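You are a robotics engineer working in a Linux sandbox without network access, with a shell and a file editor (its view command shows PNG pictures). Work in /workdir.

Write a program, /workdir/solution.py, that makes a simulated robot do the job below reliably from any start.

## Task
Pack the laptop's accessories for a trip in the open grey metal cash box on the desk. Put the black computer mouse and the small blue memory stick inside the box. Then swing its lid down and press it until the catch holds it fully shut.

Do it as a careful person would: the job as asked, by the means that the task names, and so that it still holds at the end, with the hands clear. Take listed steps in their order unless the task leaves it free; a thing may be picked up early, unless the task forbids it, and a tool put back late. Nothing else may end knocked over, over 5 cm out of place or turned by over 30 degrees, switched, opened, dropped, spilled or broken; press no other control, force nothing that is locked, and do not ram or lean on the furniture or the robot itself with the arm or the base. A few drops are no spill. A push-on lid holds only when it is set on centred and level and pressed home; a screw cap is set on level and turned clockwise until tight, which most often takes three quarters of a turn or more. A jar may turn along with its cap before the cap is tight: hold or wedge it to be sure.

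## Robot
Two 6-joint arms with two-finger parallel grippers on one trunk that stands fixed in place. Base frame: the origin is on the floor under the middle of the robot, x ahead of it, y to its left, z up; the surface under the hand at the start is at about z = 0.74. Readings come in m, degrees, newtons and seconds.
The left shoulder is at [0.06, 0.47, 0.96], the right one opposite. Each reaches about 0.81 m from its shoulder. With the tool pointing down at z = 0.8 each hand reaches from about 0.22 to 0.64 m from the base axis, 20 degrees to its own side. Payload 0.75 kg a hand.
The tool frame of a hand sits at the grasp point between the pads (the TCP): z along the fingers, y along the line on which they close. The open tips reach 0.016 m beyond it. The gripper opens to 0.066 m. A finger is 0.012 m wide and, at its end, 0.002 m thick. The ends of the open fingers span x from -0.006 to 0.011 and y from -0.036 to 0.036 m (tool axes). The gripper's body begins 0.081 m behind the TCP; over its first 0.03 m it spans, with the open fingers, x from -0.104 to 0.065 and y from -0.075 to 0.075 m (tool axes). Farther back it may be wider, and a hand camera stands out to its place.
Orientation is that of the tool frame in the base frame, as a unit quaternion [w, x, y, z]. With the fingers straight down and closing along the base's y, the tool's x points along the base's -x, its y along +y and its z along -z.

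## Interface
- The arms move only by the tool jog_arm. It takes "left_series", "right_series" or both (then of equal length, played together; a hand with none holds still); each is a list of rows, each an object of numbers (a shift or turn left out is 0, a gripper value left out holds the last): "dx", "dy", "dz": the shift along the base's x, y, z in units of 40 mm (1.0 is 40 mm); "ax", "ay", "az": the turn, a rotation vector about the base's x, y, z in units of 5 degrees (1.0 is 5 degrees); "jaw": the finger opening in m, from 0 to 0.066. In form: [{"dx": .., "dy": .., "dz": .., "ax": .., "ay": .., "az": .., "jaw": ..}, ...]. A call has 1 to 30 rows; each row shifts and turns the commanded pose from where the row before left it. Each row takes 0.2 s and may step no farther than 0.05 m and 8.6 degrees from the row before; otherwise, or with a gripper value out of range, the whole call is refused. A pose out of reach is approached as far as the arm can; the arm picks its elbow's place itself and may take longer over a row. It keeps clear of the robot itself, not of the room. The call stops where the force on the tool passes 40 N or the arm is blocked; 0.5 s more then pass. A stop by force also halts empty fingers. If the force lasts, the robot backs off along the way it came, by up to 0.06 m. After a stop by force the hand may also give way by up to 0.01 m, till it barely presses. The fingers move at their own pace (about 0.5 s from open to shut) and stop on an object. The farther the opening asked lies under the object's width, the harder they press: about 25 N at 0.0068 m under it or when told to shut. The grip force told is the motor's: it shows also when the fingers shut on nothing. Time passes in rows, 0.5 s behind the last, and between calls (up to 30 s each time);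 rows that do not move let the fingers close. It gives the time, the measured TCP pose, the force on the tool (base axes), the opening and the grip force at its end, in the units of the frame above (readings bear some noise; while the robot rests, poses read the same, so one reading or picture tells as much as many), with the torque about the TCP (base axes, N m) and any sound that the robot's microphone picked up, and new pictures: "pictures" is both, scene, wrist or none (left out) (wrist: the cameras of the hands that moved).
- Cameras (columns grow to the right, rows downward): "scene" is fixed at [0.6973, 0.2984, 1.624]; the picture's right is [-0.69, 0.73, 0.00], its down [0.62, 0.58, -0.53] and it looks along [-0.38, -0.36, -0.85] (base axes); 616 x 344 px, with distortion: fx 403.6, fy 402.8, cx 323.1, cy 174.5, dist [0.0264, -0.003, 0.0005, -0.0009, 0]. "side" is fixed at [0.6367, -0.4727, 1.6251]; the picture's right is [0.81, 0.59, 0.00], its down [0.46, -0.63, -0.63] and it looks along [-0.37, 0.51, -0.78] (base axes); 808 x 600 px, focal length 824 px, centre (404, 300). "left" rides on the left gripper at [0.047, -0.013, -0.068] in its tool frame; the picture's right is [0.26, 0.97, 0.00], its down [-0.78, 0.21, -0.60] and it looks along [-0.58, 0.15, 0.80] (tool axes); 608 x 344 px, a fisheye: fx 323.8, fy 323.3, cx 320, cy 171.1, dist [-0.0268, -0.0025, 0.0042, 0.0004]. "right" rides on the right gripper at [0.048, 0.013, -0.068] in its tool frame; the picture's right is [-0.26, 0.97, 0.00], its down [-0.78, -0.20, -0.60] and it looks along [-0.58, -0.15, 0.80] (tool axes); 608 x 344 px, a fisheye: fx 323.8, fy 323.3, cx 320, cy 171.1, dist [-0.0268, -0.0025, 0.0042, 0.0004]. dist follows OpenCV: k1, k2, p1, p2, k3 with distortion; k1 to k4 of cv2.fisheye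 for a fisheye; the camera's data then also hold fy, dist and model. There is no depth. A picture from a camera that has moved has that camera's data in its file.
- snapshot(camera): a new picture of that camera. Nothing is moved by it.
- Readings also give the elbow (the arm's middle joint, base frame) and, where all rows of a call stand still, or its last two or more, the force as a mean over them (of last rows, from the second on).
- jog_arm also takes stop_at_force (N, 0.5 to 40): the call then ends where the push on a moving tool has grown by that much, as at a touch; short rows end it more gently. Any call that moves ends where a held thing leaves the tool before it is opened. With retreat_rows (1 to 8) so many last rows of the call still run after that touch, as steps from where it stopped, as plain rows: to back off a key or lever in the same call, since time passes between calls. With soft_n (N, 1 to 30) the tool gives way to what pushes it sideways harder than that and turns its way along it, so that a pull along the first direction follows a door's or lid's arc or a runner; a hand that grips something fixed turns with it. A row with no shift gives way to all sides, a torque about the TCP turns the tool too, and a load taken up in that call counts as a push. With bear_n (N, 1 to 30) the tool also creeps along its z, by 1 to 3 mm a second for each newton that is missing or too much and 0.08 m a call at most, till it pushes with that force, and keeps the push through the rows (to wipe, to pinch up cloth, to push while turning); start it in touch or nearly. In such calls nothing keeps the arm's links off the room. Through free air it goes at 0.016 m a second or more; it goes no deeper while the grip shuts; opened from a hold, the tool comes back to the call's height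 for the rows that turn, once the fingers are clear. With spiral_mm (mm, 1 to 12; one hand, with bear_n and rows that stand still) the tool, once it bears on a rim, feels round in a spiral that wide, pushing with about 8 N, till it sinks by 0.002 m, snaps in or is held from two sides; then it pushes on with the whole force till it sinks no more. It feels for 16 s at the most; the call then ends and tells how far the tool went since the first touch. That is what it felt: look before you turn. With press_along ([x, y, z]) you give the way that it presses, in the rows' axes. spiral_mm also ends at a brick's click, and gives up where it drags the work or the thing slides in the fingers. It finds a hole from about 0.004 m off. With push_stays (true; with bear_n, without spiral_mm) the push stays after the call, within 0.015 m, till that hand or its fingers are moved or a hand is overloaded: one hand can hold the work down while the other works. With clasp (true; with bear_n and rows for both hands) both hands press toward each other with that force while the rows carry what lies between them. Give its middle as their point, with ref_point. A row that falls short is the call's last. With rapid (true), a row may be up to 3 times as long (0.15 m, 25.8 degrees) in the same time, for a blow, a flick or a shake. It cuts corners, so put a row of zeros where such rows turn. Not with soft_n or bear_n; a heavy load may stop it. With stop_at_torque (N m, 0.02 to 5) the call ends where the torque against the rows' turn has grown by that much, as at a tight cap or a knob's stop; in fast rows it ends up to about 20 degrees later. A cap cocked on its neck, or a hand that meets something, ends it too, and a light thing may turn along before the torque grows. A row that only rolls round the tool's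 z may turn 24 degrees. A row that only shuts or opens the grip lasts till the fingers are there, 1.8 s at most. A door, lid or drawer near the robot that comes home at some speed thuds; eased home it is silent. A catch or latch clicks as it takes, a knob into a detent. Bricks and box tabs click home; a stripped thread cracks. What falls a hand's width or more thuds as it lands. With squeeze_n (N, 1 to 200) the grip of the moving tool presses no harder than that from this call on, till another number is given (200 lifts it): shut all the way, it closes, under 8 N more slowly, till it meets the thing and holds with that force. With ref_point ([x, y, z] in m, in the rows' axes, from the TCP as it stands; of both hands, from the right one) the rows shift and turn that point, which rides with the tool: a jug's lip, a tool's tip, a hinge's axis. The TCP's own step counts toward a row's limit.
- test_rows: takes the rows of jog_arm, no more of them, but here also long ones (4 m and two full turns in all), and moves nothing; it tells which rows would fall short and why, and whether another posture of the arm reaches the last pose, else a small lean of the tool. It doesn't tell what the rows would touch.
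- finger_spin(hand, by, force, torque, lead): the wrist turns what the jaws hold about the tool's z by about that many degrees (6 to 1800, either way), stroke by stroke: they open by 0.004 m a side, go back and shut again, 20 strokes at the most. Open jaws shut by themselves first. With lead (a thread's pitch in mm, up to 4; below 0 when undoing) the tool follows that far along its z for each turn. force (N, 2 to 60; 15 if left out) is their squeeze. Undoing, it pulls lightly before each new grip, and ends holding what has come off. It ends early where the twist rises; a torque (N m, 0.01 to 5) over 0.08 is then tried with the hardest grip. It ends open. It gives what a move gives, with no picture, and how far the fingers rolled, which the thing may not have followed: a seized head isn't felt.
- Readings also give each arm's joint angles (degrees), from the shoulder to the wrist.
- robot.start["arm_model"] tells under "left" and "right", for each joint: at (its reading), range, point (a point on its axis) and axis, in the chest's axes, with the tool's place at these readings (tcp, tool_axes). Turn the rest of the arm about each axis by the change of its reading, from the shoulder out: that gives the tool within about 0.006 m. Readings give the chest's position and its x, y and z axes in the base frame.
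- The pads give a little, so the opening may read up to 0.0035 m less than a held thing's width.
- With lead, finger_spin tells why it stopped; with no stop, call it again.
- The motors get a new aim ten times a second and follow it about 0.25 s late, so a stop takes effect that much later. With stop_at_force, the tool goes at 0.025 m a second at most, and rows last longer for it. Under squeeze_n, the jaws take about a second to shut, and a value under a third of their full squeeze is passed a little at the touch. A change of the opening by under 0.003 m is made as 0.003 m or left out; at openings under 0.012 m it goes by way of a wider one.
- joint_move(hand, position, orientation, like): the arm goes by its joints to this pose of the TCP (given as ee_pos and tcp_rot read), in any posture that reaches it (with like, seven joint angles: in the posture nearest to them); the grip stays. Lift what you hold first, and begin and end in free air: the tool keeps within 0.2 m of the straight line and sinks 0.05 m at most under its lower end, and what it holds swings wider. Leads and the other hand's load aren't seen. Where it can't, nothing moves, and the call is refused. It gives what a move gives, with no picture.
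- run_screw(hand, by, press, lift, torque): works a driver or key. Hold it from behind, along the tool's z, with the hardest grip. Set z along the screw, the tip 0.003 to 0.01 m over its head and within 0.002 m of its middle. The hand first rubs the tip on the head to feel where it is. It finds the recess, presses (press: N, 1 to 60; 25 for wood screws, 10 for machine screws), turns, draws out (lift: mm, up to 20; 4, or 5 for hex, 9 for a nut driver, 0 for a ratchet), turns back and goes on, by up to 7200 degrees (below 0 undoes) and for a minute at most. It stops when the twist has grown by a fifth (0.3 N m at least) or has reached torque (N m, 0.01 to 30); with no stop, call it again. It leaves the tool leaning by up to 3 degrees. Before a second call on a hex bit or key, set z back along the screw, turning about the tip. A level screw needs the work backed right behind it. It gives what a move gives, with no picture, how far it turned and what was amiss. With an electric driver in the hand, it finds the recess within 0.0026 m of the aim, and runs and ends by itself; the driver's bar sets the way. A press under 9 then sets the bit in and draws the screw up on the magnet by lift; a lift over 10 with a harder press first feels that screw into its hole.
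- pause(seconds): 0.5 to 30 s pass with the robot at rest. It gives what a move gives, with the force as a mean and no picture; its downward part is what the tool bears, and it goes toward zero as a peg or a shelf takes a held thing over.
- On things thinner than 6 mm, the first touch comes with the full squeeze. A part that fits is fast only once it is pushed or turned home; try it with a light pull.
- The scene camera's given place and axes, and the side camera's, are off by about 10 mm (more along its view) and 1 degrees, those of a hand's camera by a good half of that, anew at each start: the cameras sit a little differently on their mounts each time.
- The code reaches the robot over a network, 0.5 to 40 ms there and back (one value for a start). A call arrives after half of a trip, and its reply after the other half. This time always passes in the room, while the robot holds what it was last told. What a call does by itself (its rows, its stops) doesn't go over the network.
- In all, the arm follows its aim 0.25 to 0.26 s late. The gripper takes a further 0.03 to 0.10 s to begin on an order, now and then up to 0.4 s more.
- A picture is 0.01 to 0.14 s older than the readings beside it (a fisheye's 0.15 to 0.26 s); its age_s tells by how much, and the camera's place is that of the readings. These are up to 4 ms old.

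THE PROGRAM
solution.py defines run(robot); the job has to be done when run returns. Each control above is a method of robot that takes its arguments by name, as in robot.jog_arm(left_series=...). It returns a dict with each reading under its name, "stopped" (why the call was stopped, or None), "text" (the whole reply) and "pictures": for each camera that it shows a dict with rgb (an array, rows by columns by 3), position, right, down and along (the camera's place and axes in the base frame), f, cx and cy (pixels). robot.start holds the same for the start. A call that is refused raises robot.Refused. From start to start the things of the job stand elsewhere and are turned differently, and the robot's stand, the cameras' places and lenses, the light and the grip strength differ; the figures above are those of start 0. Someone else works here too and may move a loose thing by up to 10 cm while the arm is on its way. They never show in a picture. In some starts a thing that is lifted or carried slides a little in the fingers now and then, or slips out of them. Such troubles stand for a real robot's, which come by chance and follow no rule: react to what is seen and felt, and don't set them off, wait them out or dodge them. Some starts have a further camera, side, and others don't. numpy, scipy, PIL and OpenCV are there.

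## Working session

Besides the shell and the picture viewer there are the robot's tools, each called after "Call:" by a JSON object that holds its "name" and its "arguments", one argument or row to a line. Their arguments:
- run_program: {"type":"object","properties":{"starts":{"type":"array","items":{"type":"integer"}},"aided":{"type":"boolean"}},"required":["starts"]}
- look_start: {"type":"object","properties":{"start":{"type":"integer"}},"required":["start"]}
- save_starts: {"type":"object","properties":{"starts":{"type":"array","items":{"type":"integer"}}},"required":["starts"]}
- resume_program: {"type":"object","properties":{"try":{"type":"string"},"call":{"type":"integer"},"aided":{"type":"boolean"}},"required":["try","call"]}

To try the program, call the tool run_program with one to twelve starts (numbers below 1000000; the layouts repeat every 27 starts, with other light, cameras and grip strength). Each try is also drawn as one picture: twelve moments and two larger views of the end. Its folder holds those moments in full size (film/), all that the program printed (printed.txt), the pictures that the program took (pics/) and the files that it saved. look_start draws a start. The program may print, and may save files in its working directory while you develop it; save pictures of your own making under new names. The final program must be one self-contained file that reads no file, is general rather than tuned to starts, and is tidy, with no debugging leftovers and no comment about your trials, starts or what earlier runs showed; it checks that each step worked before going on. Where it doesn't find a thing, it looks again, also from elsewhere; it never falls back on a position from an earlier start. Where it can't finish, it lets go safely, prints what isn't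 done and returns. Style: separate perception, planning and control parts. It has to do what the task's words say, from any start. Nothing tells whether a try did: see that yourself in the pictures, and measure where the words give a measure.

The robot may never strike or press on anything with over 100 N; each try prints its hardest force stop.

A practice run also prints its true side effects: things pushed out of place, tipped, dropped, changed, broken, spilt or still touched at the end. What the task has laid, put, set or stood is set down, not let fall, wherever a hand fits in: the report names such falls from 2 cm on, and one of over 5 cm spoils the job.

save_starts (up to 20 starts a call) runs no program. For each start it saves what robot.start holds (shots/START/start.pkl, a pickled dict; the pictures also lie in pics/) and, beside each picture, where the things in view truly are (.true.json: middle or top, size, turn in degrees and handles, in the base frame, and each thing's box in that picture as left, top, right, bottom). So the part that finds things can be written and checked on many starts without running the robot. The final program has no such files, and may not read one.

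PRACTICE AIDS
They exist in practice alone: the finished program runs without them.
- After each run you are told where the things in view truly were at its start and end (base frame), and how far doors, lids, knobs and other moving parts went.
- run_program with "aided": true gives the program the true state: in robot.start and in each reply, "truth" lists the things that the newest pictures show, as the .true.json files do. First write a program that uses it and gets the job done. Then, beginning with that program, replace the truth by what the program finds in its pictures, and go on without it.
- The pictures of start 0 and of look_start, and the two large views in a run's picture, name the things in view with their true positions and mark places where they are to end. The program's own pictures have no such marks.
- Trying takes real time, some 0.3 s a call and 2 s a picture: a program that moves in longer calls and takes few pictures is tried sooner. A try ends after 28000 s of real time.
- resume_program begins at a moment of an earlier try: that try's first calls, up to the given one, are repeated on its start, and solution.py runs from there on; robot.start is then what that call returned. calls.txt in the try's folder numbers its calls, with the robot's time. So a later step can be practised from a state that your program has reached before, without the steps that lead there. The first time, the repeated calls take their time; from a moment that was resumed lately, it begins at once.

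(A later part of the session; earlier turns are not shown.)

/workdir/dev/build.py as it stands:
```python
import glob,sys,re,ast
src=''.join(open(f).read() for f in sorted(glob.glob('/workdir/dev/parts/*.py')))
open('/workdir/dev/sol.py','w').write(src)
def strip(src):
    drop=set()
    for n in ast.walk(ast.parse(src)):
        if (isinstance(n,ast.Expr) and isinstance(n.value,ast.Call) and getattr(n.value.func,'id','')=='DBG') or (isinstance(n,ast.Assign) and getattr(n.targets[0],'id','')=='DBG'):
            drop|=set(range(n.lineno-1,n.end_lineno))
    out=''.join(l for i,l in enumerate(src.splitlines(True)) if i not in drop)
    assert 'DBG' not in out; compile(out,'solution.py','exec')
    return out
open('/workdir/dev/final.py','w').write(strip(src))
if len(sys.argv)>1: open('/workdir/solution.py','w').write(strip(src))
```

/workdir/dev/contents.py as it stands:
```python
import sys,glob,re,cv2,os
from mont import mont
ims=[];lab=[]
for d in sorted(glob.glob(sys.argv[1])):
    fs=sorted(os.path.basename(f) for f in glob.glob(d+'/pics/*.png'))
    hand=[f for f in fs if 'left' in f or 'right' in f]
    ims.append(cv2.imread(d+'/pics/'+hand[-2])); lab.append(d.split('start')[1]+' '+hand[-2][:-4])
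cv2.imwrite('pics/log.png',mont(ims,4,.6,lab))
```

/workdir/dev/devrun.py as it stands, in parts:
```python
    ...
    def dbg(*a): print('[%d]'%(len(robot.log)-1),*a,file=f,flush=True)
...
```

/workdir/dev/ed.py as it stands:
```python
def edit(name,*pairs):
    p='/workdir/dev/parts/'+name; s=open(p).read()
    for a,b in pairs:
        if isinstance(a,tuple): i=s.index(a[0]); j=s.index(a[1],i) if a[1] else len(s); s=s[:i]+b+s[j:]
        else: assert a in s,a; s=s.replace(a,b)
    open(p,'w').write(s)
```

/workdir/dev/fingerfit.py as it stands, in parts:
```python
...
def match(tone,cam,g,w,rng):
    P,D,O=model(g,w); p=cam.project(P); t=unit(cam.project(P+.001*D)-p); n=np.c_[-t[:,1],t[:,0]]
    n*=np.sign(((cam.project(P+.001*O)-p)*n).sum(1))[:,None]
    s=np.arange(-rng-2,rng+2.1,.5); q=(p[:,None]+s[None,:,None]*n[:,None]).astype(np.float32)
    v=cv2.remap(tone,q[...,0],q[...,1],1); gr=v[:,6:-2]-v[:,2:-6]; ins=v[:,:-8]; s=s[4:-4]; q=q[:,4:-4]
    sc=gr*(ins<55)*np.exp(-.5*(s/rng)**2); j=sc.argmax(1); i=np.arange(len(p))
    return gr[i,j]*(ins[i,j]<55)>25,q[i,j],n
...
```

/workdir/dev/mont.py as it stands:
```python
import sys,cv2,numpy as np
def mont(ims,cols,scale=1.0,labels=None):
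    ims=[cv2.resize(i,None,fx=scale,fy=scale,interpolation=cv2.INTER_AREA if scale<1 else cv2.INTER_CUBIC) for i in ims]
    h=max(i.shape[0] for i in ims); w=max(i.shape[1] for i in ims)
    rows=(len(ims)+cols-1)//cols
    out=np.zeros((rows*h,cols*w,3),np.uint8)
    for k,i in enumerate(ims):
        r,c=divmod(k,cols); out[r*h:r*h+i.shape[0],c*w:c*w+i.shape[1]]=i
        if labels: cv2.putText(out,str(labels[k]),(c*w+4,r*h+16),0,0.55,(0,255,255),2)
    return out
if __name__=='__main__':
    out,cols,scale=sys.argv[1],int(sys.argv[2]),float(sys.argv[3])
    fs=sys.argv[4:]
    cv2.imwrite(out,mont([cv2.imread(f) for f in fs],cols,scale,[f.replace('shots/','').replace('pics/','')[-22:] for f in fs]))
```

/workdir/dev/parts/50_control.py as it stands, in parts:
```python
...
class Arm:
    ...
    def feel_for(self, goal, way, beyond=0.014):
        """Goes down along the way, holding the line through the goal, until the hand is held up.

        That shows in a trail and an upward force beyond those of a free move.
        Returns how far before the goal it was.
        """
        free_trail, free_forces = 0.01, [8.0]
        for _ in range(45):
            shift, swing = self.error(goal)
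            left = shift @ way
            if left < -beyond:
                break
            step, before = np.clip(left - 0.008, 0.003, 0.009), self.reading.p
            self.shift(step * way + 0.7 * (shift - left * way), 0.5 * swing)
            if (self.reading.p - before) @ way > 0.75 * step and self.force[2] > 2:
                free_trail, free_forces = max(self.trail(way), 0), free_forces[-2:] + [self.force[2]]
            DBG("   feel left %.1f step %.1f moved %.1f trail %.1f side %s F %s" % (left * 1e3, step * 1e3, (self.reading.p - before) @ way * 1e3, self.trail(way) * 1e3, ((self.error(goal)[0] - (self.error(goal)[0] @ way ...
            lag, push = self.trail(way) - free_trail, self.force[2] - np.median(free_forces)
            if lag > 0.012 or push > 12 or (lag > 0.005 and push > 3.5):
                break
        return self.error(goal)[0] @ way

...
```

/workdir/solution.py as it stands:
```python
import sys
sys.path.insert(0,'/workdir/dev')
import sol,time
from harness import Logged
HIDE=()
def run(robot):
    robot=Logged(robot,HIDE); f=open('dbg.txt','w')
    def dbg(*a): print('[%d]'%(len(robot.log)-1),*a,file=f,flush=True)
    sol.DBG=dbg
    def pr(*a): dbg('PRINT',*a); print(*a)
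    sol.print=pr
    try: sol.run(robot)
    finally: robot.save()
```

View /workdir/pics/log.png

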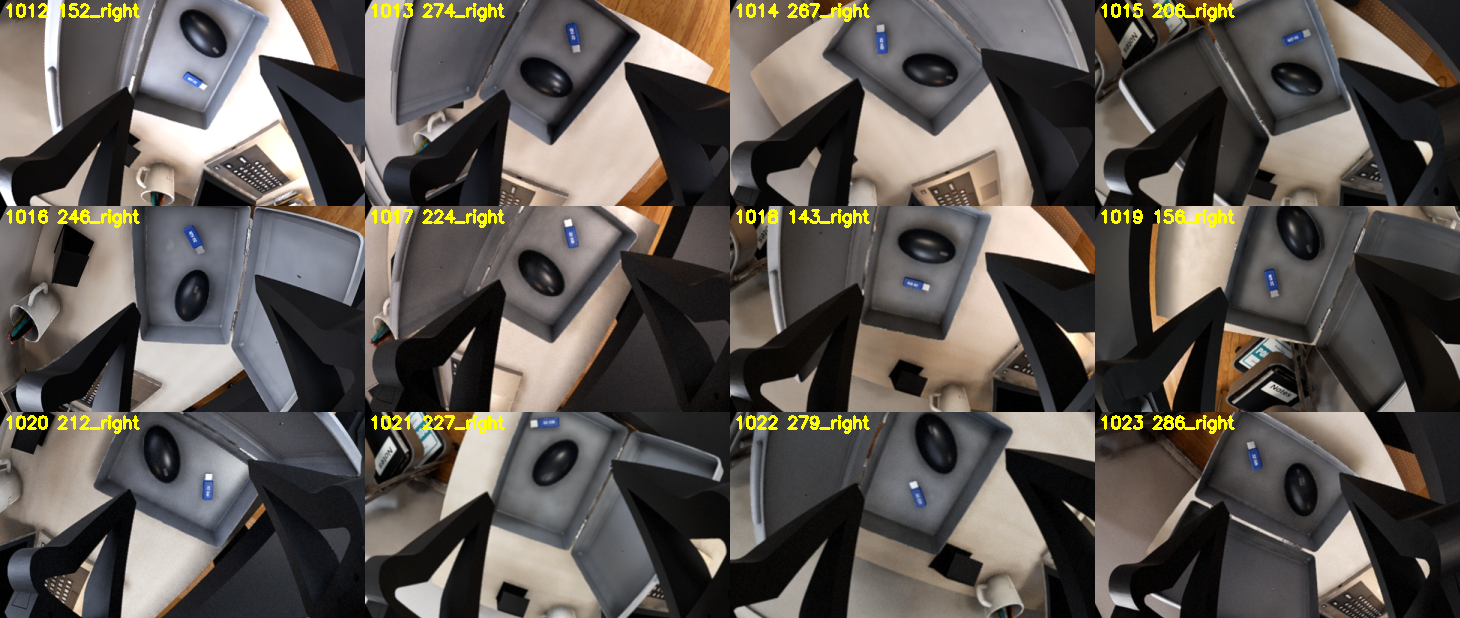

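```bash
cd /workdir/dev; cat > t14.py <<'E'
import glob,re,numpy as np,ast
n=0;out=[]
for f in sorted(glob.glob('../runs/02[2-9]_*/dbg.txt')+glob.glob('../runs/03*/dbg.txt')):
    seq=[]
    for l in open(f):
        m=re.match(r'\[(\d+)\]\s+feel left (\S+) step (\S+) moved (\S+) trail (\S+) side \[.*?\] F (\[.*\])',l)
        if m: seq.append((int(m[1]),*map(float,m.groups()[1:5]),np.array(ast.literal_eval(m[6])))); continue
        if seq:
            n+=1; ft,ff=10,[8.0]; new=None
            for i,(c,left,step,moved,trail,F) in enumerate(seq):
                if moved>.75*step and F[2]>2: ft,ff=max(trail,0),ff[-2:]+[F[2]]
                lag,push=trail-ft,F[2]-np.median(ff)
                if new is None and lag>2.5 and push>3.5 and np.linalg.norm(F)>28: new=i
            if new is not None and (new<len(seq)-1 or 'PRINT' in l):
                a,b=seq[new],seq[-1]
                print(f[8:-8],a[0],'new stop at %.1f, old at %.1f, steps saved %d'%(a[1]-a[3],b[1]-b[3],len(seq)-1-new),l.strip()[:70])
            seq=[]
print(n,'descents')
E
python t14.py
```

```text
022_start191 74 new stop at -1.8, old at -2.0, steps saved 1 [75]   touch short -2.0
022_start193 109 new stop at 0.4, old at 0.4, steps saved 1 [110]   touch short 0.4
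023_start189 41 new stop at -0.9, old at -0.9, steps saved 1 [42]   touch short -0.9
023_start189 138 new stop at 3.8, old at 3.7, steps saved 1 [139]   touch short 3.7
023_start195 42 new stop at -0.1, old at -0.2, steps saved 1 [43]   touch short -0.2
023_start195 96 new stop at -4.8, old at -4.9, steps saved 1 [97]   touch short -4.8
023_start197 135 new stop at 4.0, old at 3.6, steps saved 1 [136]   touch short 3.5
023_start199 80 new stop at -1.6, old at -1.8, steps saved 1 [81]   touch short -1.8
023_start200 66 new stop at -0.6, old at -0.7, steps saved 1 [67]   rests short -0.7 0.0588
023_start204 189 new stop at -1.4, old at -1.6, steps saved 1 [190]   touch short -1.6
023_start211 66 new stop at 2.0, old at 1.9, steps saved 1 [67]   touch short 2.0
023_start211 103 new stop at 1.8, old at 1.6, steps saved 1 [104]   touch short 1.7
026_start216 38 new stop at -1.1, old at -1.2, steps saved 1 [39]   touch short -1.2
026_start216 142 new stop at -1.5, old at -1.7, steps saved 1 [143]   touch short -1.7
026_start223 41 new stop at 3.3, old at 2.8, steps saved 1 [42]   touch short 2.8
026_start223 274 new stop at -3.0, old at -3.1, steps saved 1 [275]   touch short -3.1
026_start227 38 new stop at 0.4, old at 0.3, steps saved 1 [39]   touch short 0.3
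026_start228 43 new stop at -0.5, old at -1.0, steps saved 1 [44]   touch short -1.0
026_start234 238 new stop at -0.8, old at -1.0, steps saved 1 [239]   touch short -1.0
026_start238 76 new stop at 1.5, old at 1.5, steps saved 1 [77]   touch short 1.5
027_start211 162 new stop at -4.2, old at -5.1, steps saved 2 [164]   touch short -5.1
027_start217 130 new stop at -0.3, old at -0.5, steps saved 1 [131]   touch short -0.5
027_start227 146 new stop at 4.3, old at 4.3, steps saved 1 [147]   touch short 4.2
027_start228 240 new stop at -2.7, old at -2.8, steps saved 1 [241]   touch short -2.8
027_start239 103 new stop at -0.2, old at -0.3, steps saved 1 [104]   touch short -0.3
029_start1007 43 new stop at 1.2, old at 0.9, steps saved 1 [44]   touch short 0.9
029_start1034 155 new stop at 3.8, old at 3.1, steps saved 1 [156]   touch short 3.1
030_start1013 91 new stop at -0.3, old at -0.9, steps saved 1 [92]   touch short -0.9
030_start1014 50 new stop at 0.6, old at 0.2, steps saved 1 [51]   touch short 0.2
030_start1014 162 new stop at -1.4, old at -1.4, steps saved 0 [163] PRINT Trying again: the right arm stopped in row 1 (right hand):
030_start1020 149 new stop at 0.9, old at 0.9, steps saved 1 [150]   touch short 0.8
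030_start1022 46 new stop at 0.2, old at 0.1, steps saved 1 [47]   touch short 0.1
469 descents
```

```bash
cd /workdir/dev; cat > e41.py <<'E'
from ed import edit
edit('50_control.py',
('''            if lag > 0.012 or push > 12 or (lag > 0.005 and push > 3.5):
''','''            telling_lag = 0.0025 if np.linalg.norm(self.force) > 28 else 0.005  # less when close to an overload
            if lag > 0.012 or push > 12 or (lag > telling_lag and push > 3.5):
'''))
E
python e41.py && python build.py final && cp ../solution.py final_v3.py && md5sum final_v3.py; cd ..; python -m pyflakes solution.py 2>&1 | head; awk 'length>120' solution.py | wc -l; grep -n -i "open(\|import\|start [0-9]\|trial\|earlier run\|debug" solution.py; sed -n 1,60p solution.py
```

```text
0fb4ac262f728ded7235d1c6c196c0be  final_v3.py
python3.13: No module named pyflakes
0
7:import copy
8:from collections import namedtuple
10:import cv2
11:import numpy as np
12:from scipy import ndimage
13:from scipy.spatial import ConvexHull
14:from scipy.spatial.transform import Rotation
"""Pack the mouse and the memory stick into the cash box and shut its lid.

Parts: geometry (cameras, arm model), perception (fitting shapes to pictures),
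planning (grasps, places, paths), control (moving the arms) and the job itself.
Lengths are in metres and angles in radians unless a name says otherwise.
"""
import copy
from collections import namedtuple

import cv2
import numpy as np
from scipy import ndimage
from scipy.spatial import ConvexHull
from scipy.spatial.transform import Rotation

DESK_Z = 0.74
HANDS = ("left", "right")
UP = np.array([0.0, 0.0, 1.0])
DEG = np.pi / 180


# =============================================================================
# Geometry
# =============================================================================

def turn(vector):
    """Rotation matrix (or matrices) of a rotation vector."""
    vector = np.asarray(vector, float)
    return Rotation.from_rotvec(vector.reshape(-1, 3)).as_matrix().reshape(vector.shape + (3,))


def turn_about(axis, angle):
    """Rotation matrix (or matrices) about coordinate axis 0, 1 or 2."""
    i, j = (axis + 1) % 3, (axis + 2) % 3
    R = np.zeros(np.shape(angle) + (3, 3))
    R[..., axis, axis] = 1
    R[..., i, i] = R[..., j, j] = np.cos(angle)
    R[..., j, i] = np.sin(angle)
    R[..., i, j] = -R[..., j, i]
    return R


def turn_vector(matrix):
    return Rotation.from_matrix(matrix).as_rotvec()


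def unit(vectors):
    return vectors / (np.linalg.norm(vectors, axis=-1, keepdims=True) + 1e-12)


def wrap(angle, period=2 * np.pi):
    return (angle + period / 2) % period - period / 2


def grid(*axes):
    """All combinations of the axes' values, one to a row."""
    return np.stack(np.meshgrid(*axes, indexing="ij"), -1).reshape(-1, len(axes))


def placed(points, spot):
```

Call:
{"name": "run_program", "arguments": {
  "starts": [1024,1025,1026,1027,1028,1029,1030,1031,1032,1033,1035,1036]
}}

```text
start 1024: the program ran to its end; ended at 244 s after 169 calls; force stops 0; side effects: none; picture: runs/031_start1024/film.png
truly, at the start (base frame, m): computer mouse middle [0.504, 0.161, 0.757], turned -106.0 degrees; cash box top [0.416, -0.079, 0.744], turned -91.0 degrees; memory stick middle [0.343, 0.201, 0.744], turned -38.0 degrees; cash box lid middle [0.546, -0.082, 0.874], turned to 105.0 degrees (shut 0.0, open 105.0); cash box middle [0.416, -0.079, 0.766], turned -91.0 degrees
truly, at the end (base frame, m): computer mouse middle [0.414, -0.033, 0.761], turned -50.0 degrees; cash box top [0.416, -0.079, 0.744], turned -91.0 degrees; memory stick middle [0.415, -0.131, 0.748], turned 104.0 degrees; cash box lid middle [0.414, -0.079, 0.816], turned to -0.0 degrees (shut 0.0, open 105.0)
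truly, parts that move: cash box lid turns from 0 (shut) to 105 (open) degrees: 105 at the start, -0 to 105 on the way, -0 at the end; laptop enter key slides from 0 (shut) to 1 (open) mm: -0 at the start, -0 to -0 on the way, -0 at the end; laptop period key slides from 0 (shut) to 1 (open) mm: -0 at the start, -0 to -0 on the way, -0 at the end; laptop semicolon key slides from 0 (shut) to 1 (open) mm: -0 at the start, -0 to -0 on the way, -0 at the end; laptop delete key slides from 0 (shut) to 1 (open) mm: -0 at the start, -0 to -0 on the way, -0 at the end; laptop comma key slides from 0 (shut) to 1 (open) mm: -0 at the start, -0 to -0 on the way, -0 at the end; laptop p key slides from 0 (shut) to 1 (open) mm: -0 at the start, -0 to -0 on the way, -0 at the end; laptop l key slides from 0 (shut) to 1 (open) mm: -0 at the start, -0 to -0 on the way, -0 at the end
Done: the mouse and the memory stick are in the box and its lid is shut.

start 1025: the program ran to its end; ended at 266 s after 161 calls; force stops 0; side effects: none; picture: runs/031_start1025/film.png
truly, at the start (base frame, m): computer mouse middle [0.563, 0.146, 0.757], turned 175.0 degrees; cash box top [0.37, -0.035, 0.744], turned -168.0 degrees; memory stick middle [0.371, 0.161, 0.744], turned -144.0 degrees; cash box lid middle [0.396, -0.162, 0.874], turned to 105.0 degrees (shut 0.0, open 105.0); document envelope middle [0.594, 0.821, 0.962], turned -89.0 degrees; stuffed envelope middle [0.605, 0.826, 0.967], turned -93.0 degrees; agenda middle [0.602, 0.817, 0.947], turned -89.0 degrees; magazine middle [0.604, 0.822, 0.955], turned -89.0 degrees; report middle [0.603, 0.823, 0.937], turned -88.0 degrees; document envelope middle [0.591, 0.824, 0.895], turned -91.0 degrees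; stuffed envelope middle [0.594, 0.835, 0.901], turned -87.0 degrees; cash box middle [0.37, -0.035, 0.766], turned -168.0 degrees; report middle [0.604, 0.834, 0.885], turned -88.0 degrees; time book middle [0.603, 0.823, 0.875], turned -88.0 degrees; stuffed envelope middle [0.596, 0.828, 0.843], turned -91.0 degrees; magazine middle [0.603, 0.815, 0.837], turned -88.0 degrees
truly, at the end (base frame, m): computer mouse middle [0.411, -0.02, 0.761], turned 145.0 degrees; cash box top [0.37, -0.035, 0.744], turned -168.0 degrees; memory stick middle [0.311, -0.035, 0.748], turned -124.0 degrees; cash box lid middle [0.37, -0.033, 0.816], turned to -0.0 degrees (shut 0.0, open 105.0)
truly, parts that move: cash box lid turns from 0 (shut) to 105 (open) degrees: 105 at the start, -0 to 105 on the way, -0 at the end; laptop enter key slides from 0 (shut) to 1 (open) mm: -0 at the start, -0 to -0 on the way, -0 at the end; laptop delete key slides from 0 (shut) to 1 (open) mm: -0 at the start, -0 to -0 on the way, -0 at the end; laptop power button slides from 0 (shut) to 1 (open) mm: -0 at the start, -0 to -0 on the way, -0 at the end; laptop semicolon key slides from 0 (shut) to 1 (open) mm: -0 at the start, -0 to -0 on the way, -0 at the end; laptop period key slides from 0 (shut) to 1 (open) mm: -0 at the start, -0 to -0 on the way, -0 at the end; laptop p key slides from 0 (shut) to 1 (open) mm: -0 at the start, -0 to -0 on the way, -0 at the end; laptop l key slides from 0 (shut) to 1 (open) mm: -0 at the start, -0 to -0 on the way, -0 at the end
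Done: the mouse and the memory stick are in the box and its lid is shut.

start 1026: the program ran to its end; ended at 352 s after 231 calls; force stops 0; side effects: none; picture: runs/031_start1026/film.png
truly, at the start (base frame, m): computer mouse middle [0.542, 0.091, 0.757], turned 85.0 degrees; cash box top [0.389, -0.156, 0.744], turned -18.0 degrees; memory stick middle [0.235, 0.067, 0.744], turned 132.0 degrees; cash box lid middle [0.43, -0.032, 0.874], turned to 105.0 degrees (shut 0.0, open 105.0); cash box middle [0.389, -0.156, 0.766], turned -18.0 degrees; laptop enter key middle [0.457, 0.242, 0.757], slid to -0.0 (shut 0.0, open 0.001); laptop period key middle [0.434, 0.288, 0.757], slid to -0.0 (shut 0.0, open 0.001); laptop delete key middle [0.502, 0.238, 0.757], slid to -0.0 (shut 0.0, open 0.001); laptop semicolon key middle [0.457, 0.277, 0.757], slid to -0.0 (shut 0.0, open 0.001); laptop power button middle [0.532, 0.22, 0.757], slid to -0.0 (shut 0.0, open 0.001); laptop p key middle [0.479, 0.277, 0.757], slid to -0.0 (shut 0.0, open 0.001); laptop comma key middle [0.434, 0.311, 0.757], slid to -0.0 (shut 0.0, open 0.001); laptop l key middle [0.457, 0.299, 0.757], slid to -0.0 (shut 0.0, open 0.001)
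truly, at the end (base frame, m): computer mouse middle [0.347, -0.134, 0.761], turned -46.0 degrees; memory stick middle [0.441, -0.169, 0.748], turned 15.0 degrees; cash box lid middle [0.388, -0.158, 0.816], turned to -0.0 degrees (shut 0.0, open 105.0); document envelope middle [0.544, 0.771, 0.962], turned -89.0 degrees; agenda middle [0.552, 0.767, 0.947], turned -89.0 degrees; magazine middle [0.554, 0.772, 0.955], turned -89.0 degrees; report middle [0.553, 0.773, 0.937], turned -88.0 degrees; document envelope middle [0.541, 0.774, 0.895], turned -91.0 degrees; stuffed envelope middle [0.544, 0.785, 0.901], turned -87.0 degrees; report middle [0.554, 0.784, 0.885], turned -88.0 degrees; time book middle [0.553, 0.773, 0.875], turned -88.0 degrees; laptop shift key middle [0.434, 0.495, 0.757], slid to -0.0 (shut 0.0, open 0.001); tied cable hank middle [0.486, -0.726, 0.778], turned -29.0 degrees; tied cable hank middle [0.42, -0.835, 0.763], turned -30.0 degrees
truly, parts that move: cash box lid turns from 0 (shut) to 105 (open) degrees: 105 at the start, -0 to 105 on the way, -0 at the end; laptop enter key slides from 0 (shut) to 1 (open) mm: -0 at the start, -0 to -0 on the way, -0 at the end; laptop period key slides from 0 (shut) to 1 (open) mm: -0 at the start, -0 to -0 on the way, -0 at the end; laptop delete key slides from 0 (shut) to 1 (open) mm: -0 at the start, -0 to -0 on the way, -0 at the end; laptop semicolon key slides from 0 (shut) to 1 (open) mm: -0 at the start, -0 to -0 on the way, -0 at the end; laptop power button slides from 0 (shut) to 1 (open) mm: -0 at the start, -0 to -0 on the way, -0 at the end; laptop p key slides from 0 (shut) to 1 (open) mm: -0 at the start, -0 to -0 on the way, -0 at the end; laptop comma key slides from 0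 (shut) to 1 (open) mm: -0 at the start, -0 to -0 on the way, -0 at the end
Trying again: the computer mouse is not where it was expected.
Done: the mouse and the memory stick are in the box and its lid is shut.

start 1027: the program ran to its end; ended at 272 s after 170 calls; force stops 0; side effects: none; picture: runs/031_start1027/film.png
truly, at the start (base frame, m): computer mouse middle [0.537, 0.156, 0.757], turned -107.0 degrees; cash box top [0.454, -0.048, 0.744], turned -159.0 degrees; memory stick middle [0.352, 0.152, 0.744], turned 113.0 degrees; cash box lid middle [0.501, -0.169, 0.874], turned to 105.0 degrees (shut 0.0, open 105.0); cash box middle [0.454, -0.048, 0.766], turned -159.0 degrees
truly, at the end (base frame, m): computer mouse middle [0.41, -0.063, 0.761], turned -90.0 degrees; cash box top [0.454, -0.048, 0.744], turned -159.0 degrees; memory stick middle [0.486, 0.002, 0.748], turned -69.0 degrees; cash box lid middle [0.453, -0.046, 0.816], turned to -0.0 degrees (shut 0.0, open 105.0)
truly, parts that move: cash box lid turns from 0 (shut) to 105 (open) degrees: 105 at the start, -0 to 105 on the way, -0 at the end; laptop enter key slides from 0 (shut) to 1 (open) mm: -0 at the start, -0 to -0 on the way, -0 at the end; laptop period key slides from 0 (shut) to 1 (open) mm: -0 at the start, -0 to -0 on the way, -0 at the end; laptop semicolon key slides from 0 (shut) to 1 (open) mm: -0 at the start, -0 to -0 on the way, -0 at the end; laptop delete key slides from 0 (shut) to 1 (open) mm: -0 at the start, -0 to -0 on the way, -0 at the end; laptop comma key slides from 0 (shut) to 1 (open) mm: -0 at the start, -0 to -0 on the way, -0 at the end; laptop p key slides from 0 (shut) to 1 (open) mm: -0 at the start,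 -0 to -0 on the way, -0 at the end; laptop l key slides from 0 (shut) to 1 (open) mm: -0 at the start, -0 to -0 on the way, -0 at the end
Done: the mouse and the memory stick are in the box and its lid is shut.

start 1028: the program ran to its end; ended at 290 s after 211 calls; force stops 0; side effects: none; picture: runs/031_start1028/film.png
truly, at the start (base frame, m): computer mouse middle [0.591, 0.126, 0.757], turned -157.0 degrees; cash box top [0.479, -0.075, 0.744], turned 165.0 degrees; memory stick middle [0.312, 0.218, 0.744], turned -105.0 degrees; cash box lid middle [0.445, -0.201, 0.874], turned to 105.0 degrees (shut 0.0, open 105.0); cash box middle [0.479, -0.075, 0.766], turned 165.0 degrees
truly, at the end (base frame, m): computer mouse middle [0.433, -0.058, 0.761], turned 163.0 degrees; memory stick middle [0.521, -0.086, 0.748], turned -12.0 degrees; cash box lid middle [0.48, -0.073, 0.816], turned to -0.0 degrees (shut 0.0, open 105.0)
truly, parts that move: cash box lid turns from 0 (shut) to 105 (open) degrees: 105 at the start, -0 to 105 on the way, -0 at the end; laptop enter key slides from 0 (shut) to 1 (open) mm: -0 at the start, -0 to -0 on the way, -0 at the end; laptop period key slides from 0 (shut) to 1 (open) mm: -0 at the start, -0 to -0 on the way, -0 at the end; laptop semicolon key slides from 0 (shut) to 1 (open) mm: -0 at the start, -0 to -0 on the way, -0 at the end; laptop delete key slides from 0 (shut) to 1 (open) mm: -0 at the start, -0 to -0 on the way, -0 at the end; laptop p key slides from 0 (shut) to 1 (open) mm: -0 at the start, -0 to -0 on the way, -0 at the end; laptop comma key slides from 0 (shut) to 1 (open) mm: -0 at the start, -0 to -0 on the way, -0 at the end; laptop l key slides from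 0 (shut) to 1 (open) mm: -0 at the start, -0 to -0 on the way, -0 at the end
Done: the mouse and the memory stick are in the box and its lid is shut.

start 1029: the program ran to its end; ended at 300 s after 216 calls; force stops 0; side effects: none; picture: runs/031_start1029/film.png
truly, at the start (base frame, m): computer mouse middle [0.397, 0.119, 0.757], turned -83.0 degrees; cash box top [0.345, -0.083, 0.744], turned -175.0 degrees; memory stick middle [0.227, 0.134, 0.744], turned -31.0 degrees; cash box lid middle [0.355, -0.213, 0.874], turned to 105.0 degrees (shut 0.0, open 105.0); cash box middle [0.345, -0.083, 0.766], turned -175.0 degrees; laptop enter key middle [0.457, 0.242, 0.757], slid to -0.0 (shut 0.0, open 0.001); laptop period key middle [0.434, 0.288, 0.757], slid to -0.0 (shut 0.0, open 0.001); laptop semicolon key middle [0.457, 0.277, 0.757], slid to -0.0 (shut 0.0, open 0.001); laptop comma key middle [0.434, 0.311, 0.757], slid to -0.0 (shut 0.0, open 0.001); laptop l key middle [0.457, 0.299, 0.757], slid to -0.0 (shut 0.0, open 0.001); laptop delete key middle [0.502, 0.238, 0.757], slid to -0.0 (shut 0.0, open 0.001); laptop p key middle [0.479, 0.277, 0.757], slid to -0.0 (shut 0.0, open 0.001); laptop m key middle [0.434, 0.333, 0.757], slid to -0.0 (shut 0.0, open 0.001); laptop k key middle [0.457, 0.322, 0.757], slid to -0.0 (shut 0.0, open 0.001); laptop o key middle [0.479, 0.299, 0.757], slid to -0.0 (shut 0.0, open 0.001); laptop zero key middle [0.502, 0.277, 0.757], slid to -0.0 (shut 0.0, open 0.001)
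truly, at the end (base frame, m): computer mouse middle [0.314, -0.072, 0.761], turned -94.0 degrees; cash box top [0.345, -0.083, 0.744], turned -175.0 degrees; memory stick middle [0.399, -0.077, 0.748], turned 97.0 degrees; cash box lid middle [0.345, -0.081, 0.816], turned to -0.0 degrees (shut 0.0, open 105.0); tied cable hank middle [0.486, -0.726, 0.778], turned -29.0 degrees; tied cable hank middle [0.42, -0.835, 0.763], turned -30.0 degrees; tied cable hank middle [0.484, -0.722, 0.758], turned -34.0 degrees
truly, parts that move: cash box lid turns from 0 (shut) to 105 (open) degrees: 105 at the start, -0 to 105 on the way, -0 at the end; laptop enter key slides from 0 (shut) to 1 (open) mm: -0 at the start, -0 to -0 on the way, -0 at the end; laptop period key slides from 0 (shut) to 1 (open) mm: -0 at the start, -0 to -0 on the way, -0 at the end; laptop semicolon key slides from 0 (shut) to 1 (open) mm: -0 at the start, -0 to -0 on the way, -0 at the end; laptop comma key slides from 0 (shut) to 1 (open) mm: -0 at the start, -0 to -0 on the way, -0 at the end; laptop l key slides from 0 (shut) to 1 (open) mm: -0 at the start, -0 to -0 on the way, -0 at the end; laptop delete key slides from 0 (shut) to 1 (open) mm: -0 at the start, -0 to -0 on the way, -0 at the end; laptop p key slides from 0 (shut) to 1 (open) mm: -0 at the start, -0 to -0 on the way, -0 at the end
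Done: the mouse and the memory stick are in the box and its lid is shut.

start 1030: the program ran to its end; ended at 230 s after 163 calls; force stops 0; side effects: none; picture: runs/031_start1030/film.png
truly, at the start (base frame, m): computer mouse middle [0.509, 0.007, 0.757], turned -139.0 degrees; cash box top [0.362, -0.158, 0.744], turned 178.0 degrees; memory stick middle [0.326, 0.091, 0.744], turned -83.0 degrees; cash box lid middle [0.357, -0.288, 0.874], turned to 105.0 degrees (shut 0.0, open 105.0); cash box middle [0.362, -0.158, 0.766], turned 178.0 degrees; laptop enter key middle [0.457, 0.192, 0.757], slid to -0.0 (shut 0.0, open 0.001); laptop period key middle [0.434, 0.238, 0.757], slid to -0.0 (shut 0.0, open 0.001); laptop semicolon key middle [0.457, 0.227, 0.757], slid to -0.0 (shut 0.0, open 0.001); laptop delete key middle [0.502, 0.188, 0.757], slid to -0.0 (shut 0.0, open 0.001); laptop comma key middle [0.434, 0.261, 0.757], slid to -0.0 (shut 0.0, open 0.001); laptop p key middle [0.479, 0.227, 0.757], slid to -0.0 (shut 0.0, open 0.001); laptop l key middle [0.457, 0.249, 0.757], slid to -0.0 (shut 0.0, open 0.001); laptop power button middle [0.532, 0.17, 0.757], slid to -0.0 (shut 0.0, open 0.001); laptop m key middle [0.434, 0.283, 0.757], slid to -0.0 (shut 0.0, open 0.001); laptop o key middle [0.479, 0.249, 0.757], slid to -0.0 (shut 0.0, open 0.001); laptop zero key middle [0.502, 0.227, 0.757], slid to -0.0 (shut 0.0, open 0.001)
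truly, at the end (base frame, m): computer mouse middle [0.403, -0.161, 0.761], turned 148.0 degrees; cash box top [0.362, -0.158, 0.744], turned 178.0 degrees; memory stick middle [0.301, -0.165, 0.748], turned 29.0 degrees; cash box lid middle [0.362, -0.156, 0.816], turned to -0.0 degrees (shut 0.0, open 105.0); document envelope middle [0.544, 0.721, 0.962], turned -89.0 degrees; stuffed envelope middle [0.555, 0.726, 0.967], turned -93.0 degrees; magazine middle [0.554, 0.722, 0.955], turned -89.0 degrees; agenda middle [0.552, 0.717, 0.947], turned -89.0 degrees; report middle [0.553, 0.723, 0.937], turned -88.0 degrees; document envelope middle [0.541, 0.724, 0.895], turned -91.0 degrees; stuffed envelope middle [0.544, 0.735, 0.901], turned -87.0 degrees; report middle [0.554, 0.734, 0.885], turned -88.0 degrees; time book middle [0.553, 0.723, 0.875], turned -88.0 degrees; stuffed envelope middle [0.546, 0.728, 0.843], turned -91.0 degrees; magazine middle [0.553, 0.715, 0.837], turned -88.0 degrees
truly, parts that move: cash box lid turns from 0 (shut) to 105 (open) degrees: 105 at the start, -0 to 105 on the way, -0 at the end; laptop enter key slides from 0 (shut) to 1 (open) mm: -0 at the start, -0 to -0 on the way, -0 at the end; laptop period key slides from 0 (shut) to 1 (open) mm: -0 at the start, -0 to -0 on the way, -0 at the end; laptop semicolon key slides from 0 (shut) to 1 (open) mm: -0 at the start, -0 to -0 on the way, -0 at the end; laptop delete key slides from 0 (shut) to 1 (open) mm: -0 at the start, -0 to -0 on the way, -0 at the end; laptop comma key slides from 0 (shut) to 1 (open) mm: -0 at the start, -0 to -0 on the way, -0 at the end; laptop p key slides from 0 (shut) to 1 (open) mm: -0 at the start, -0 to -0 on the way, -0 at the end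; laptop l key slides from 0 (shut) to 1 (open) mm: -0 at the start, -0 to -0 on the way, -0 at the end
Done: the mouse and the memory stick are in the box and its lid is shut.

start 1031: the program ran to its end; ended at 372 s after 264 calls; force stops 0; side effects: none; picture: runs/031_start1031/film.png
truly, at the start (base frame, m): computer mouse middle [0.525, 0.114, 0.757], turned -78.0 degrees; cash box top [0.361, -0.122, 0.744], turned -55.0 degrees; memory stick middle [0.248, 0.178, 0.744], turned 128.0 degrees; cash box lid middle [0.468, -0.047, 0.874], turned to 105.0 degrees (shut 0.0, open 105.0); cash box middle [0.361, -0.122, 0.766], turned -55.0 degrees; laptop enter key middle [0.457, 0.242, 0.757], slid to -0.0 (shut 0.0, open 0.001); laptop period key middle [0.434, 0.288, 0.757], slid to -0.0 (shut 0.0, open 0.001); laptop semicolon key middle [0.457, 0.277, 0.757], slid to -0.0 (shut 0.0, open 0.001); laptop comma key middle [0.434, 0.311, 0.757], slid to -0.0 (shut 0.0, open 0.001); laptop delete key middle [0.502, 0.238, 0.757], slid to -0.0 (shut 0.0, open 0.001); laptop l key middle [0.457, 0.299, 0.757], slid to -0.0 (shut 0.0, open 0.001); laptop p key middle [0.479, 0.277, 0.757], slid to -0.0 (shut 0.0, open 0.001)
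truly, at the end (base frame, m): computer mouse middle [0.349, -0.07, 0.761], turned -26.0 degrees; memory stick middle [0.399, -0.164, 0.748], turned 159.0 degrees; cash box lid middle [0.359, -0.123, 0.816], turned to -0.0 degrees (shut 0.0, open 105.0); document envelope middle [0.544, 0.771, 0.962], turned -89.0 degrees; stuffed envelope middle [0.555, 0.776, 0.967], turned -93.0 degrees; agenda middle [0.552, 0.767, 0.947], turned -89.0 degrees; magazine middle [0.554, 0.772, 0.955], turned -89.0 degrees; report middle [0.553, 0.773, 0.937], turned -88.0 degrees; document envelope middle [0.541, 0.774, 0.895], turned -91.0 degrees; stuffed envelope middle [0.544, 0.785, 0.901], turned -87.0 degrees; report middle [0.554, 0.784, 0.885], turned -88.0 degrees; time book middle [0.553, 0.773, 0.875], turned -88.0 degrees; laptop shift key middle [0.434, 0.495, 0.757], slid to -0.0 (shut 0.0, open 0.001); tied cable hank middle [0.486, -0.726, 0.778], turned -29.0 degrees; tied cable hank middle [0.42, -0.835, 0.763], turned -30.0 degrees; laptop z key middle [0.434, 0.468, 0.757], slid to -0.0 (shut 0.0, open 0.001)
truly, parts that move: cash box lid turns from 0 (shut) to 105 (open) degrees: 105 at the start, -0 to 105 on the way, -0 at the end; laptop enter key slides from 0 (shut) to 1 (open) mm: -0 at the start, -0 to -0 on the way, -0 at the end; laptop period key slides from 0 (shut) to 1 (open) mm: -0 at the start, -0 to -0 on the way, -0 at the end; laptop semicolon key slides from 0 (shut) to 1 (open) mm: -0 at the start, -0 to -0 on the way, -0 at the end; laptop comma key slides from 0 (shut) to 1 (open) mm: -0 at the start, -0 to -0 on the way, -0 at the end; laptop delete key slides from 0 (shut) to 1 (open) mm: -0 at the start, -0 to -0 on the way, -0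 at the end; laptop l key slides from 0 (shut) to 1 (open) mm: -0 at the start, -0 to -0 on the way, -0 at the end; laptop p key slides from 0 (shut) to 1 (open) mm: -0 at the start, -0 to -0 on the way, -0 at the end
Done: the mouse and the memory stick are in the box and its lid is shut.

start 1032: the program ran to its end; ended at 275 s after 191 calls; force stops 1, the hardest at 40 N; side effects: none; picture: runs/031_start1032/film.png
truly, at the start (base frame, m): computer mouse middle [0.528, 0.09, 0.757], turned 177.0 degrees; cash box top [0.375, -0.127, 0.744], turned 122.0 degrees; memory stick middle [0.283, 0.113, 0.744], turned -93.0 degrees; cash box lid middle [0.265, -0.196, 0.874], turned to 105.0 degrees (shut 0.0, open 105.0); cash box middle [0.375, -0.127, 0.766], turned 122.0 degrees; laptop enter key middle [0.507, 0.192, 0.757], slid to -0.0 (shut 0.0, open 0.001); laptop period key middle [0.484, 0.238, 0.757], slid to -0.0 (shut 0.0, open 0.001); laptop semicolon key middle [0.507, 0.227, 0.757], slid to -0.0 (shut 0.0, open 0.001); laptop comma key middle [0.484, 0.261, 0.757], slid to -0.0 (shut 0.0, open 0.001); laptop l key middle [0.507, 0.249, 0.757], slid to -0.0 (shut 0.0, open 0.001); laptop m key middle [0.484, 0.283, 0.757], slid to -0.0 (shut 0.0, open 0.001); laptop p key middle [0.529, 0.227, 0.757], slid to -0.0 (shut 0.0, open 0.001); laptop delete key middle [0.552, 0.188, 0.757], slid to -0.0 (shut 0.0, open 0.001); laptop k key middle [0.507, 0.272, 0.757], slid to -0.0 (shut 0.0, open 0.001); laptop o key middle [0.529, 0.249, 0.757], slid to -0.0 (shut 0.0, open 0.001); laptop n key middle [0.484, 0.306, 0.757], slid to -0.0 (shut 0.0, open 0.001)
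truly, at the end (base frame, m): computer mouse middle [0.37, -0.086, 0.761], turned 148.0 degrees; cash box top [0.375, -0.126, 0.744], turned 122.0 degrees; cash box lid middle [0.377, -0.125, 0.816], turned to -0.0 degrees (shut 0.0, open 105.0)
truly, parts that move: cash box lid turns from 0 (shut) to 105 (open) degrees: 105 at the start, -0 to 105 on the way, -0 at the end; laptop enter key slides from 0 (shut) to 1 (open) mm: -0 at the start, -0 to -0 on the way, -0 at the end; laptop period key slides from 0 (shut) to 1 (open) mm: -0 at the start, -0 to -0 on the way, -0 at the end; laptop semicolon key slides from 0 (shut) to 1 (open) mm: -0 at the start, -0 to -0 on the way, -0 at the end; laptop comma key slides from 0 (shut) to 1 (open) mm: -0 at the start, -0 to -0 on the way, -0 at the end; laptop l key slides from 0 (shut) to 1 (open) mm: -0 at the start, -0 to -0 on the way, -0 at the end; laptop m key slides from 0 (shut) to 1 (open) mm: -0 at the start, -0 to -0 on the way, -0 at the end; laptop p key slides from 0 (shut) to 1 (open) mm: -0 at the start, -0 to -0 on the way, -0 at the end
Trying again: the computer mouse is not where it was expected.
Done: the mouse and the memory stick are in the box and its lid is shut.

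start 1033: the program ran to its end; ended at 330 s after 222 calls; force stops 0; side effects: none; picture: runs/031_start1033/film.png
truly, at the start (base frame, m): computer mouse middle [0.57, 0.154, 0.757], turned 130.0 degrees; cash box top [0.429, -0.119, 0.744], turned -179.0 degrees; memory stick middle [0.312, 0.138, 0.744], turned 13.0 degrees; cash box lid middle [0.431, -0.249, 0.874], turned to 105.0 degrees (shut 0.0, open 105.0); cash box middle [0.429, -0.119, 0.766], turned -179.0 degrees; laptop enter key middle [0.507, 0.292, 0.757], slid to -0.0 (shut 0.0, open 0.001); laptop period key middle [0.484, 0.338, 0.757], slid to -0.0 (shut 0.0, open 0.001)
truly, at the end (base frame, m): computer mouse middle [0.394, -0.114, 0.761], turned 92.0 degrees; cash box top [0.429, -0.119, 0.744], turned -179.0 degrees; memory stick middle [0.494, -0.121, 0.748], turned 150.0 degrees; cash box lid middle [0.429, -0.117, 0.816], turned to -0.0 degrees (shut 0.0, open 105.0)
truly, parts that move: cash box lid turns from 0 (shut) to 105 (open) degrees: 105 at the start, -0 to 105 on the way, -0 at the end; laptop enter key slides from 0 (shut) to 1 (open) mm: -0 at the start, -0 to -0 on the way, -0 at the end; laptop period key slides from 0 (shut) to 1 (open) mm: -0 at the start, -0 to -0 on the way, -0 at the end; laptop delete key slides from 0 (shut) to 1 (open) mm: -0 at the start, -0 to -0 on the way, -0 at the end; laptop power button slides from 0 (shut) to 1 (open) mm: -0 at the start, -0 to -0 on the way, -0 at the end; laptop semicolon key slides from 0 (shut) to 1 (open) mm: -0 at the start, -0 to -0 on the way, -0 at the end; laptop p key slides from 0 (shut) to 1 (open) mm: -0 at the start, -0 to -0 on the way, -0 at the end; laptop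 zero key slides from 0 (shut) to 1 (open) mm: -0 at the start, -0 to -0 on the way, -0 at the end
Done: the mouse and the memory stick are in the box and its lid is shut.

start 1035: the program ran to its end; ended at 326 s after 221 calls; force stops 0; side effects: none; picture: runs/031_start1035/film.png
truly, at the start (base frame, m): computer mouse middle [0.583, 0.208, 0.757], turned -123.0 degrees; cash box top [0.487, -0.022, 0.744], turned -170.0 degrees; memory stick middle [0.303, 0.252, 0.744], turned 174.0 degrees; cash box lid middle [0.509, -0.15, 0.874], turned to 105.0 degrees (shut 0.0, open 105.0); laptop enter key middle [0.557, 0.342, 0.757], slid to -0.0 (shut 0.0, open 0.001); laptop period key middle [0.534, 0.388, 0.757], slid to -0.0 (shut 0.0, open 0.001); laptop semicolon key middle [0.557, 0.377, 0.757], slid to -0.0 (shut 0.0, open 0.001); laptop comma key middle [0.534, 0.411, 0.757], slid to -0.0 (shut 0.0, open 0.001); cash box middle [0.487, -0.022, 0.766], turned -170.0 degrees; laptop l key middle [0.557, 0.399, 0.757], slid to -0.0 (shut 0.0, open 0.001); laptop p key middle [0.579, 0.377, 0.757], slid to -0.0 (shut 0.0, open 0.001); laptop delete key middle [0.602, 0.338, 0.757], slid to -0.0 (shut 0.0, open 0.001); laptop m key middle [0.534, 0.433, 0.757], slid to -0.0 (shut 0.0, open 0.001); laptop k key middle [0.557, 0.422, 0.757], slid to -0.0 (shut 0.0, open 0.001); laptop o key middle [0.579, 0.399, 0.757], slid to -0.0 (shut 0.0, open 0.001); laptop zero key middle [0.602, 0.377, 0.757], slid to -0.0 (shut 0.0, open 0.001)
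truly, at the end (base frame, m): computer mouse middle [0.461, -0.027, 0.761], turned 89.0 degrees; cash box top [0.487, -0.022, 0.744], turned -170.0 degrees; memory stick middle [0.531, 0.003, 0.748], turned -65.0 degrees; cash box lid middle [0.487, -0.02, 0.816], turned to -0.0 degrees (shut 0.0, open 105.0)
truly, parts that move: cash box lid turns from 0 (shut) to 105 (open) degrees: 105 at the start, -0 to 105 on the way, -0 at the end; laptop enter key slides from 0 (shut) to 1 (open) mm: -0 at the start, -0 to -0 on the way, -0 at the end; laptop period key slides from 0 (shut) to 1 (open) mm: -0 at the start, -0 to -0 on the way, -0 at the end; laptop semicolon key slides from 0 (shut) to 1 (open) mm: -0 at the start, -0 to -0 on the way, -0 at the end; laptop comma key slides from 0 (shut) to 1 (open) mm: -0 at the start, -0 to -0 on the way, -0 at the end; laptop l key slides from 0 (shut) to 1 (open) mm: -0 at the start, -0 to -0 on the way, -0 at the end; laptop p key slides from 0 (shut) to 1 (open) mm: -0 at the start, -0 to -0 on the way, -0 at the end; laptop delete key slides from 0 (shut) to 1 (open) mm: -0 at the start, -0 to -0 on the way, -0 at the end
Trying again: the left arm stopped in row 1 (left hand): the held thing left the tool.
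Done: the mouse and the memory stick are in the box and its lid is shut.

start 1036: the program ran to its end; ended at 346 s after 242 calls; force stops 0; side effects: none; picture: runs/031_start1036/film.png
truly, at the start (base frame, m): computer mouse middle [0.426, 0.046, 0.757], turned 153.0 degrees; cash box top [0.371, -0.166, 0.744], turned -40.0 degrees; memory stick middle [0.321, 0.054, 0.744], turned -39.0 degrees; cash box lid middle [0.455, -0.066, 0.874], turned to 105.0 degrees (shut 0.0, open 105.0); cash box middle [0.371, -0.166, 0.766], turned -40.0 degrees; laptop enter key middle [0.407, 0.192, 0.757], slid to -0.0 (shut 0.0, open 0.001); laptop period key middle [0.384, 0.238, 0.757], slid to -0.0 (shut 0.0, open 0.001); laptop semicolon key middle [0.407, 0.227, 0.757], slid to -0.0 (shut 0.0, open 0.001); laptop delete key middle [0.452, 0.188, 0.757], slid to -0.0 (shut 0.0, open 0.001); laptop p key middle [0.429, 0.227, 0.757], slid to -0.0 (shut 0.0, open 0.001); laptop comma key middle [0.384, 0.261, 0.757], slid to -0.0 (shut 0.0, open 0.001); laptop l key middle [0.407, 0.249, 0.757], slid to -0.0 (shut 0.0, open 0.001); laptop power button middle [0.482, 0.17, 0.757], slid to -0.0 (shut 0.0, open 0.001); laptop zero key middle [0.452, 0.227, 0.757], slid to -0.0 (shut 0.0, open 0.001); laptop o key middle [0.429, 0.249, 0.757], slid to -0.0 (shut 0.0, open 0.001); laptop m key middle [0.384, 0.283, 0.757], slid to -0.0 (shut 0.0, open 0.001)
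truly, at the end (base frame, m): computer mouse middle [0.334, -0.138, 0.761], turned 141.0 degrees; memory stick middle [0.414, -0.215, 0.748], turned 172.0 degrees; cash box lid middle [0.37, -0.168, 0.816], turned to -0.0 degrees (shut 0.0, open 105.0); document envelope middle [0.494, 0.721, 0.962], turned -89.0 degrees; stuffed envelope middle [0.505, 0.726, 0.967], turned -93.0 degrees; magazine middle [0.504, 0.722, 0.955], turned -89.0 degrees; agenda middle [0.502, 0.717, 0.947], turned -89.0 degrees; report middle [0.503, 0.723, 0.937], turned -88.0 degrees; document envelope middle [0.491, 0.724, 0.895], turned -91.0 degrees; stuffed envelope middle [0.494, 0.735, 0.901], turned -87.0 degrees; report middle [0.504, 0.734, 0.885], turned -88.0 degrees; time book middle [0.503, 0.723, 0.875], turned -88.0 degrees; stuffed envelope middle [0.496, 0.728, 0.843], turned -91.0 degrees; magazine middle [0.503, 0.715, 0.837], turned -88.0 degrees; diary middle [0.495, 0.725, 0.828], turned -90.0 degrees; tied cable hank middle [0.436, -0.776, 0.778], turned -29.0 degrees
truly, parts that move: cash box lid turns from 0 (shut) to 105 (open) degrees: 105 at the start, -0 to 105 on the way, -0 at the end; laptop enter key slides from 0 (shut) to 1 (open) mm: -0 at the start, -0 to -0 on the way, -0 at the end; laptop period key slides from 0 (shut) to 1 (open) mm: -0 at the start, -0 to -0 on the way, -0 at the end; laptop semicolon key slides from 0 (shut) to 1 (open) mm: -0 at the start, -0 to -0 on the way, -0 at the end; laptop delete key slides from 0 (shut) to 1 (open) mm: -0 at the start, -0 to -0 on the way, -0 at the end; laptop p key slides from 0 (shut) to 1 (open) mm: -0 at the start, -0 to -0 on the way, -0 at the end; laptop comma key slides from 0 (shut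) to 1 (open) mm: -0 at the start, -0 to -0 on the way, -0 at the end; laptop l key slides from 0 (shut) to 1 (open) mm: -0 at the start, -0 to -0 on the way, -0 at the end
Done: the mouse and the memory stick are in the box and its lid is shut.
```

```bash
cd /workdir; python dev/contents.py 'runs/031_*' && echo ok; ls runs/031_start1035/pics | tr '\n' ' '; echo; head -5 runs/031_start1035/calls.txt; grep -n -i "stop\|left the\|thud" runs/031_start1035/calls.txt runs/031_start1032/calls.txt | head
```

```text
ok
000_left.json 000_left.png 000_right.json 000_right.png 000_scene.json 000_scene.png 000_side.json 000_side.png 004_left.json 004_left.png 007_left.json 007_left.png 009_left.json 009_left.png 012_left.json 012_left.png 017_right.json 017_right.png 019_right.json 019_right.png 022_right.json 022_right.png 025_scene.json 025_scene.png 026_side.json 026_side.png 031_left.json 031_left.png 033_left.json 033_left.png 039_left.json 039_left.png 070_left.json 070_left.png 071_scene.json 071_scene.png 072_side.json 072_side.png 078_left.json 078_left.png 081_left.json 081_left.png 087_left.json 087_left.png 118_scene.json 118_scene.png 119_side.json 119_side.png 139_left.json 139_left.png 145_left.json 145_left.png 148_left.json 148_left.png 151_left.json 151_left.png 177_scene.json 177_scene.png 178_side.json 178_side.png 198_left.json 198_left.png 204_right.json 204_right.png 205_scene.json 205_scene.png 206_side.json 206_side.png 209_scene.json 209_scene.png 210_side.json 210_side.png 220_scene.json 220_scene.png 221_side.json 221_side.png 247_right.json 247_right.png 248_scene.json 248_scene.png 249_side.json 249_side.png 
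1 7.3 s jog_arm
2 10.7 s jog_arm
3 10.7 s snapshot
4 13.6 s jog_arm
5 13.6 s snapshot
```

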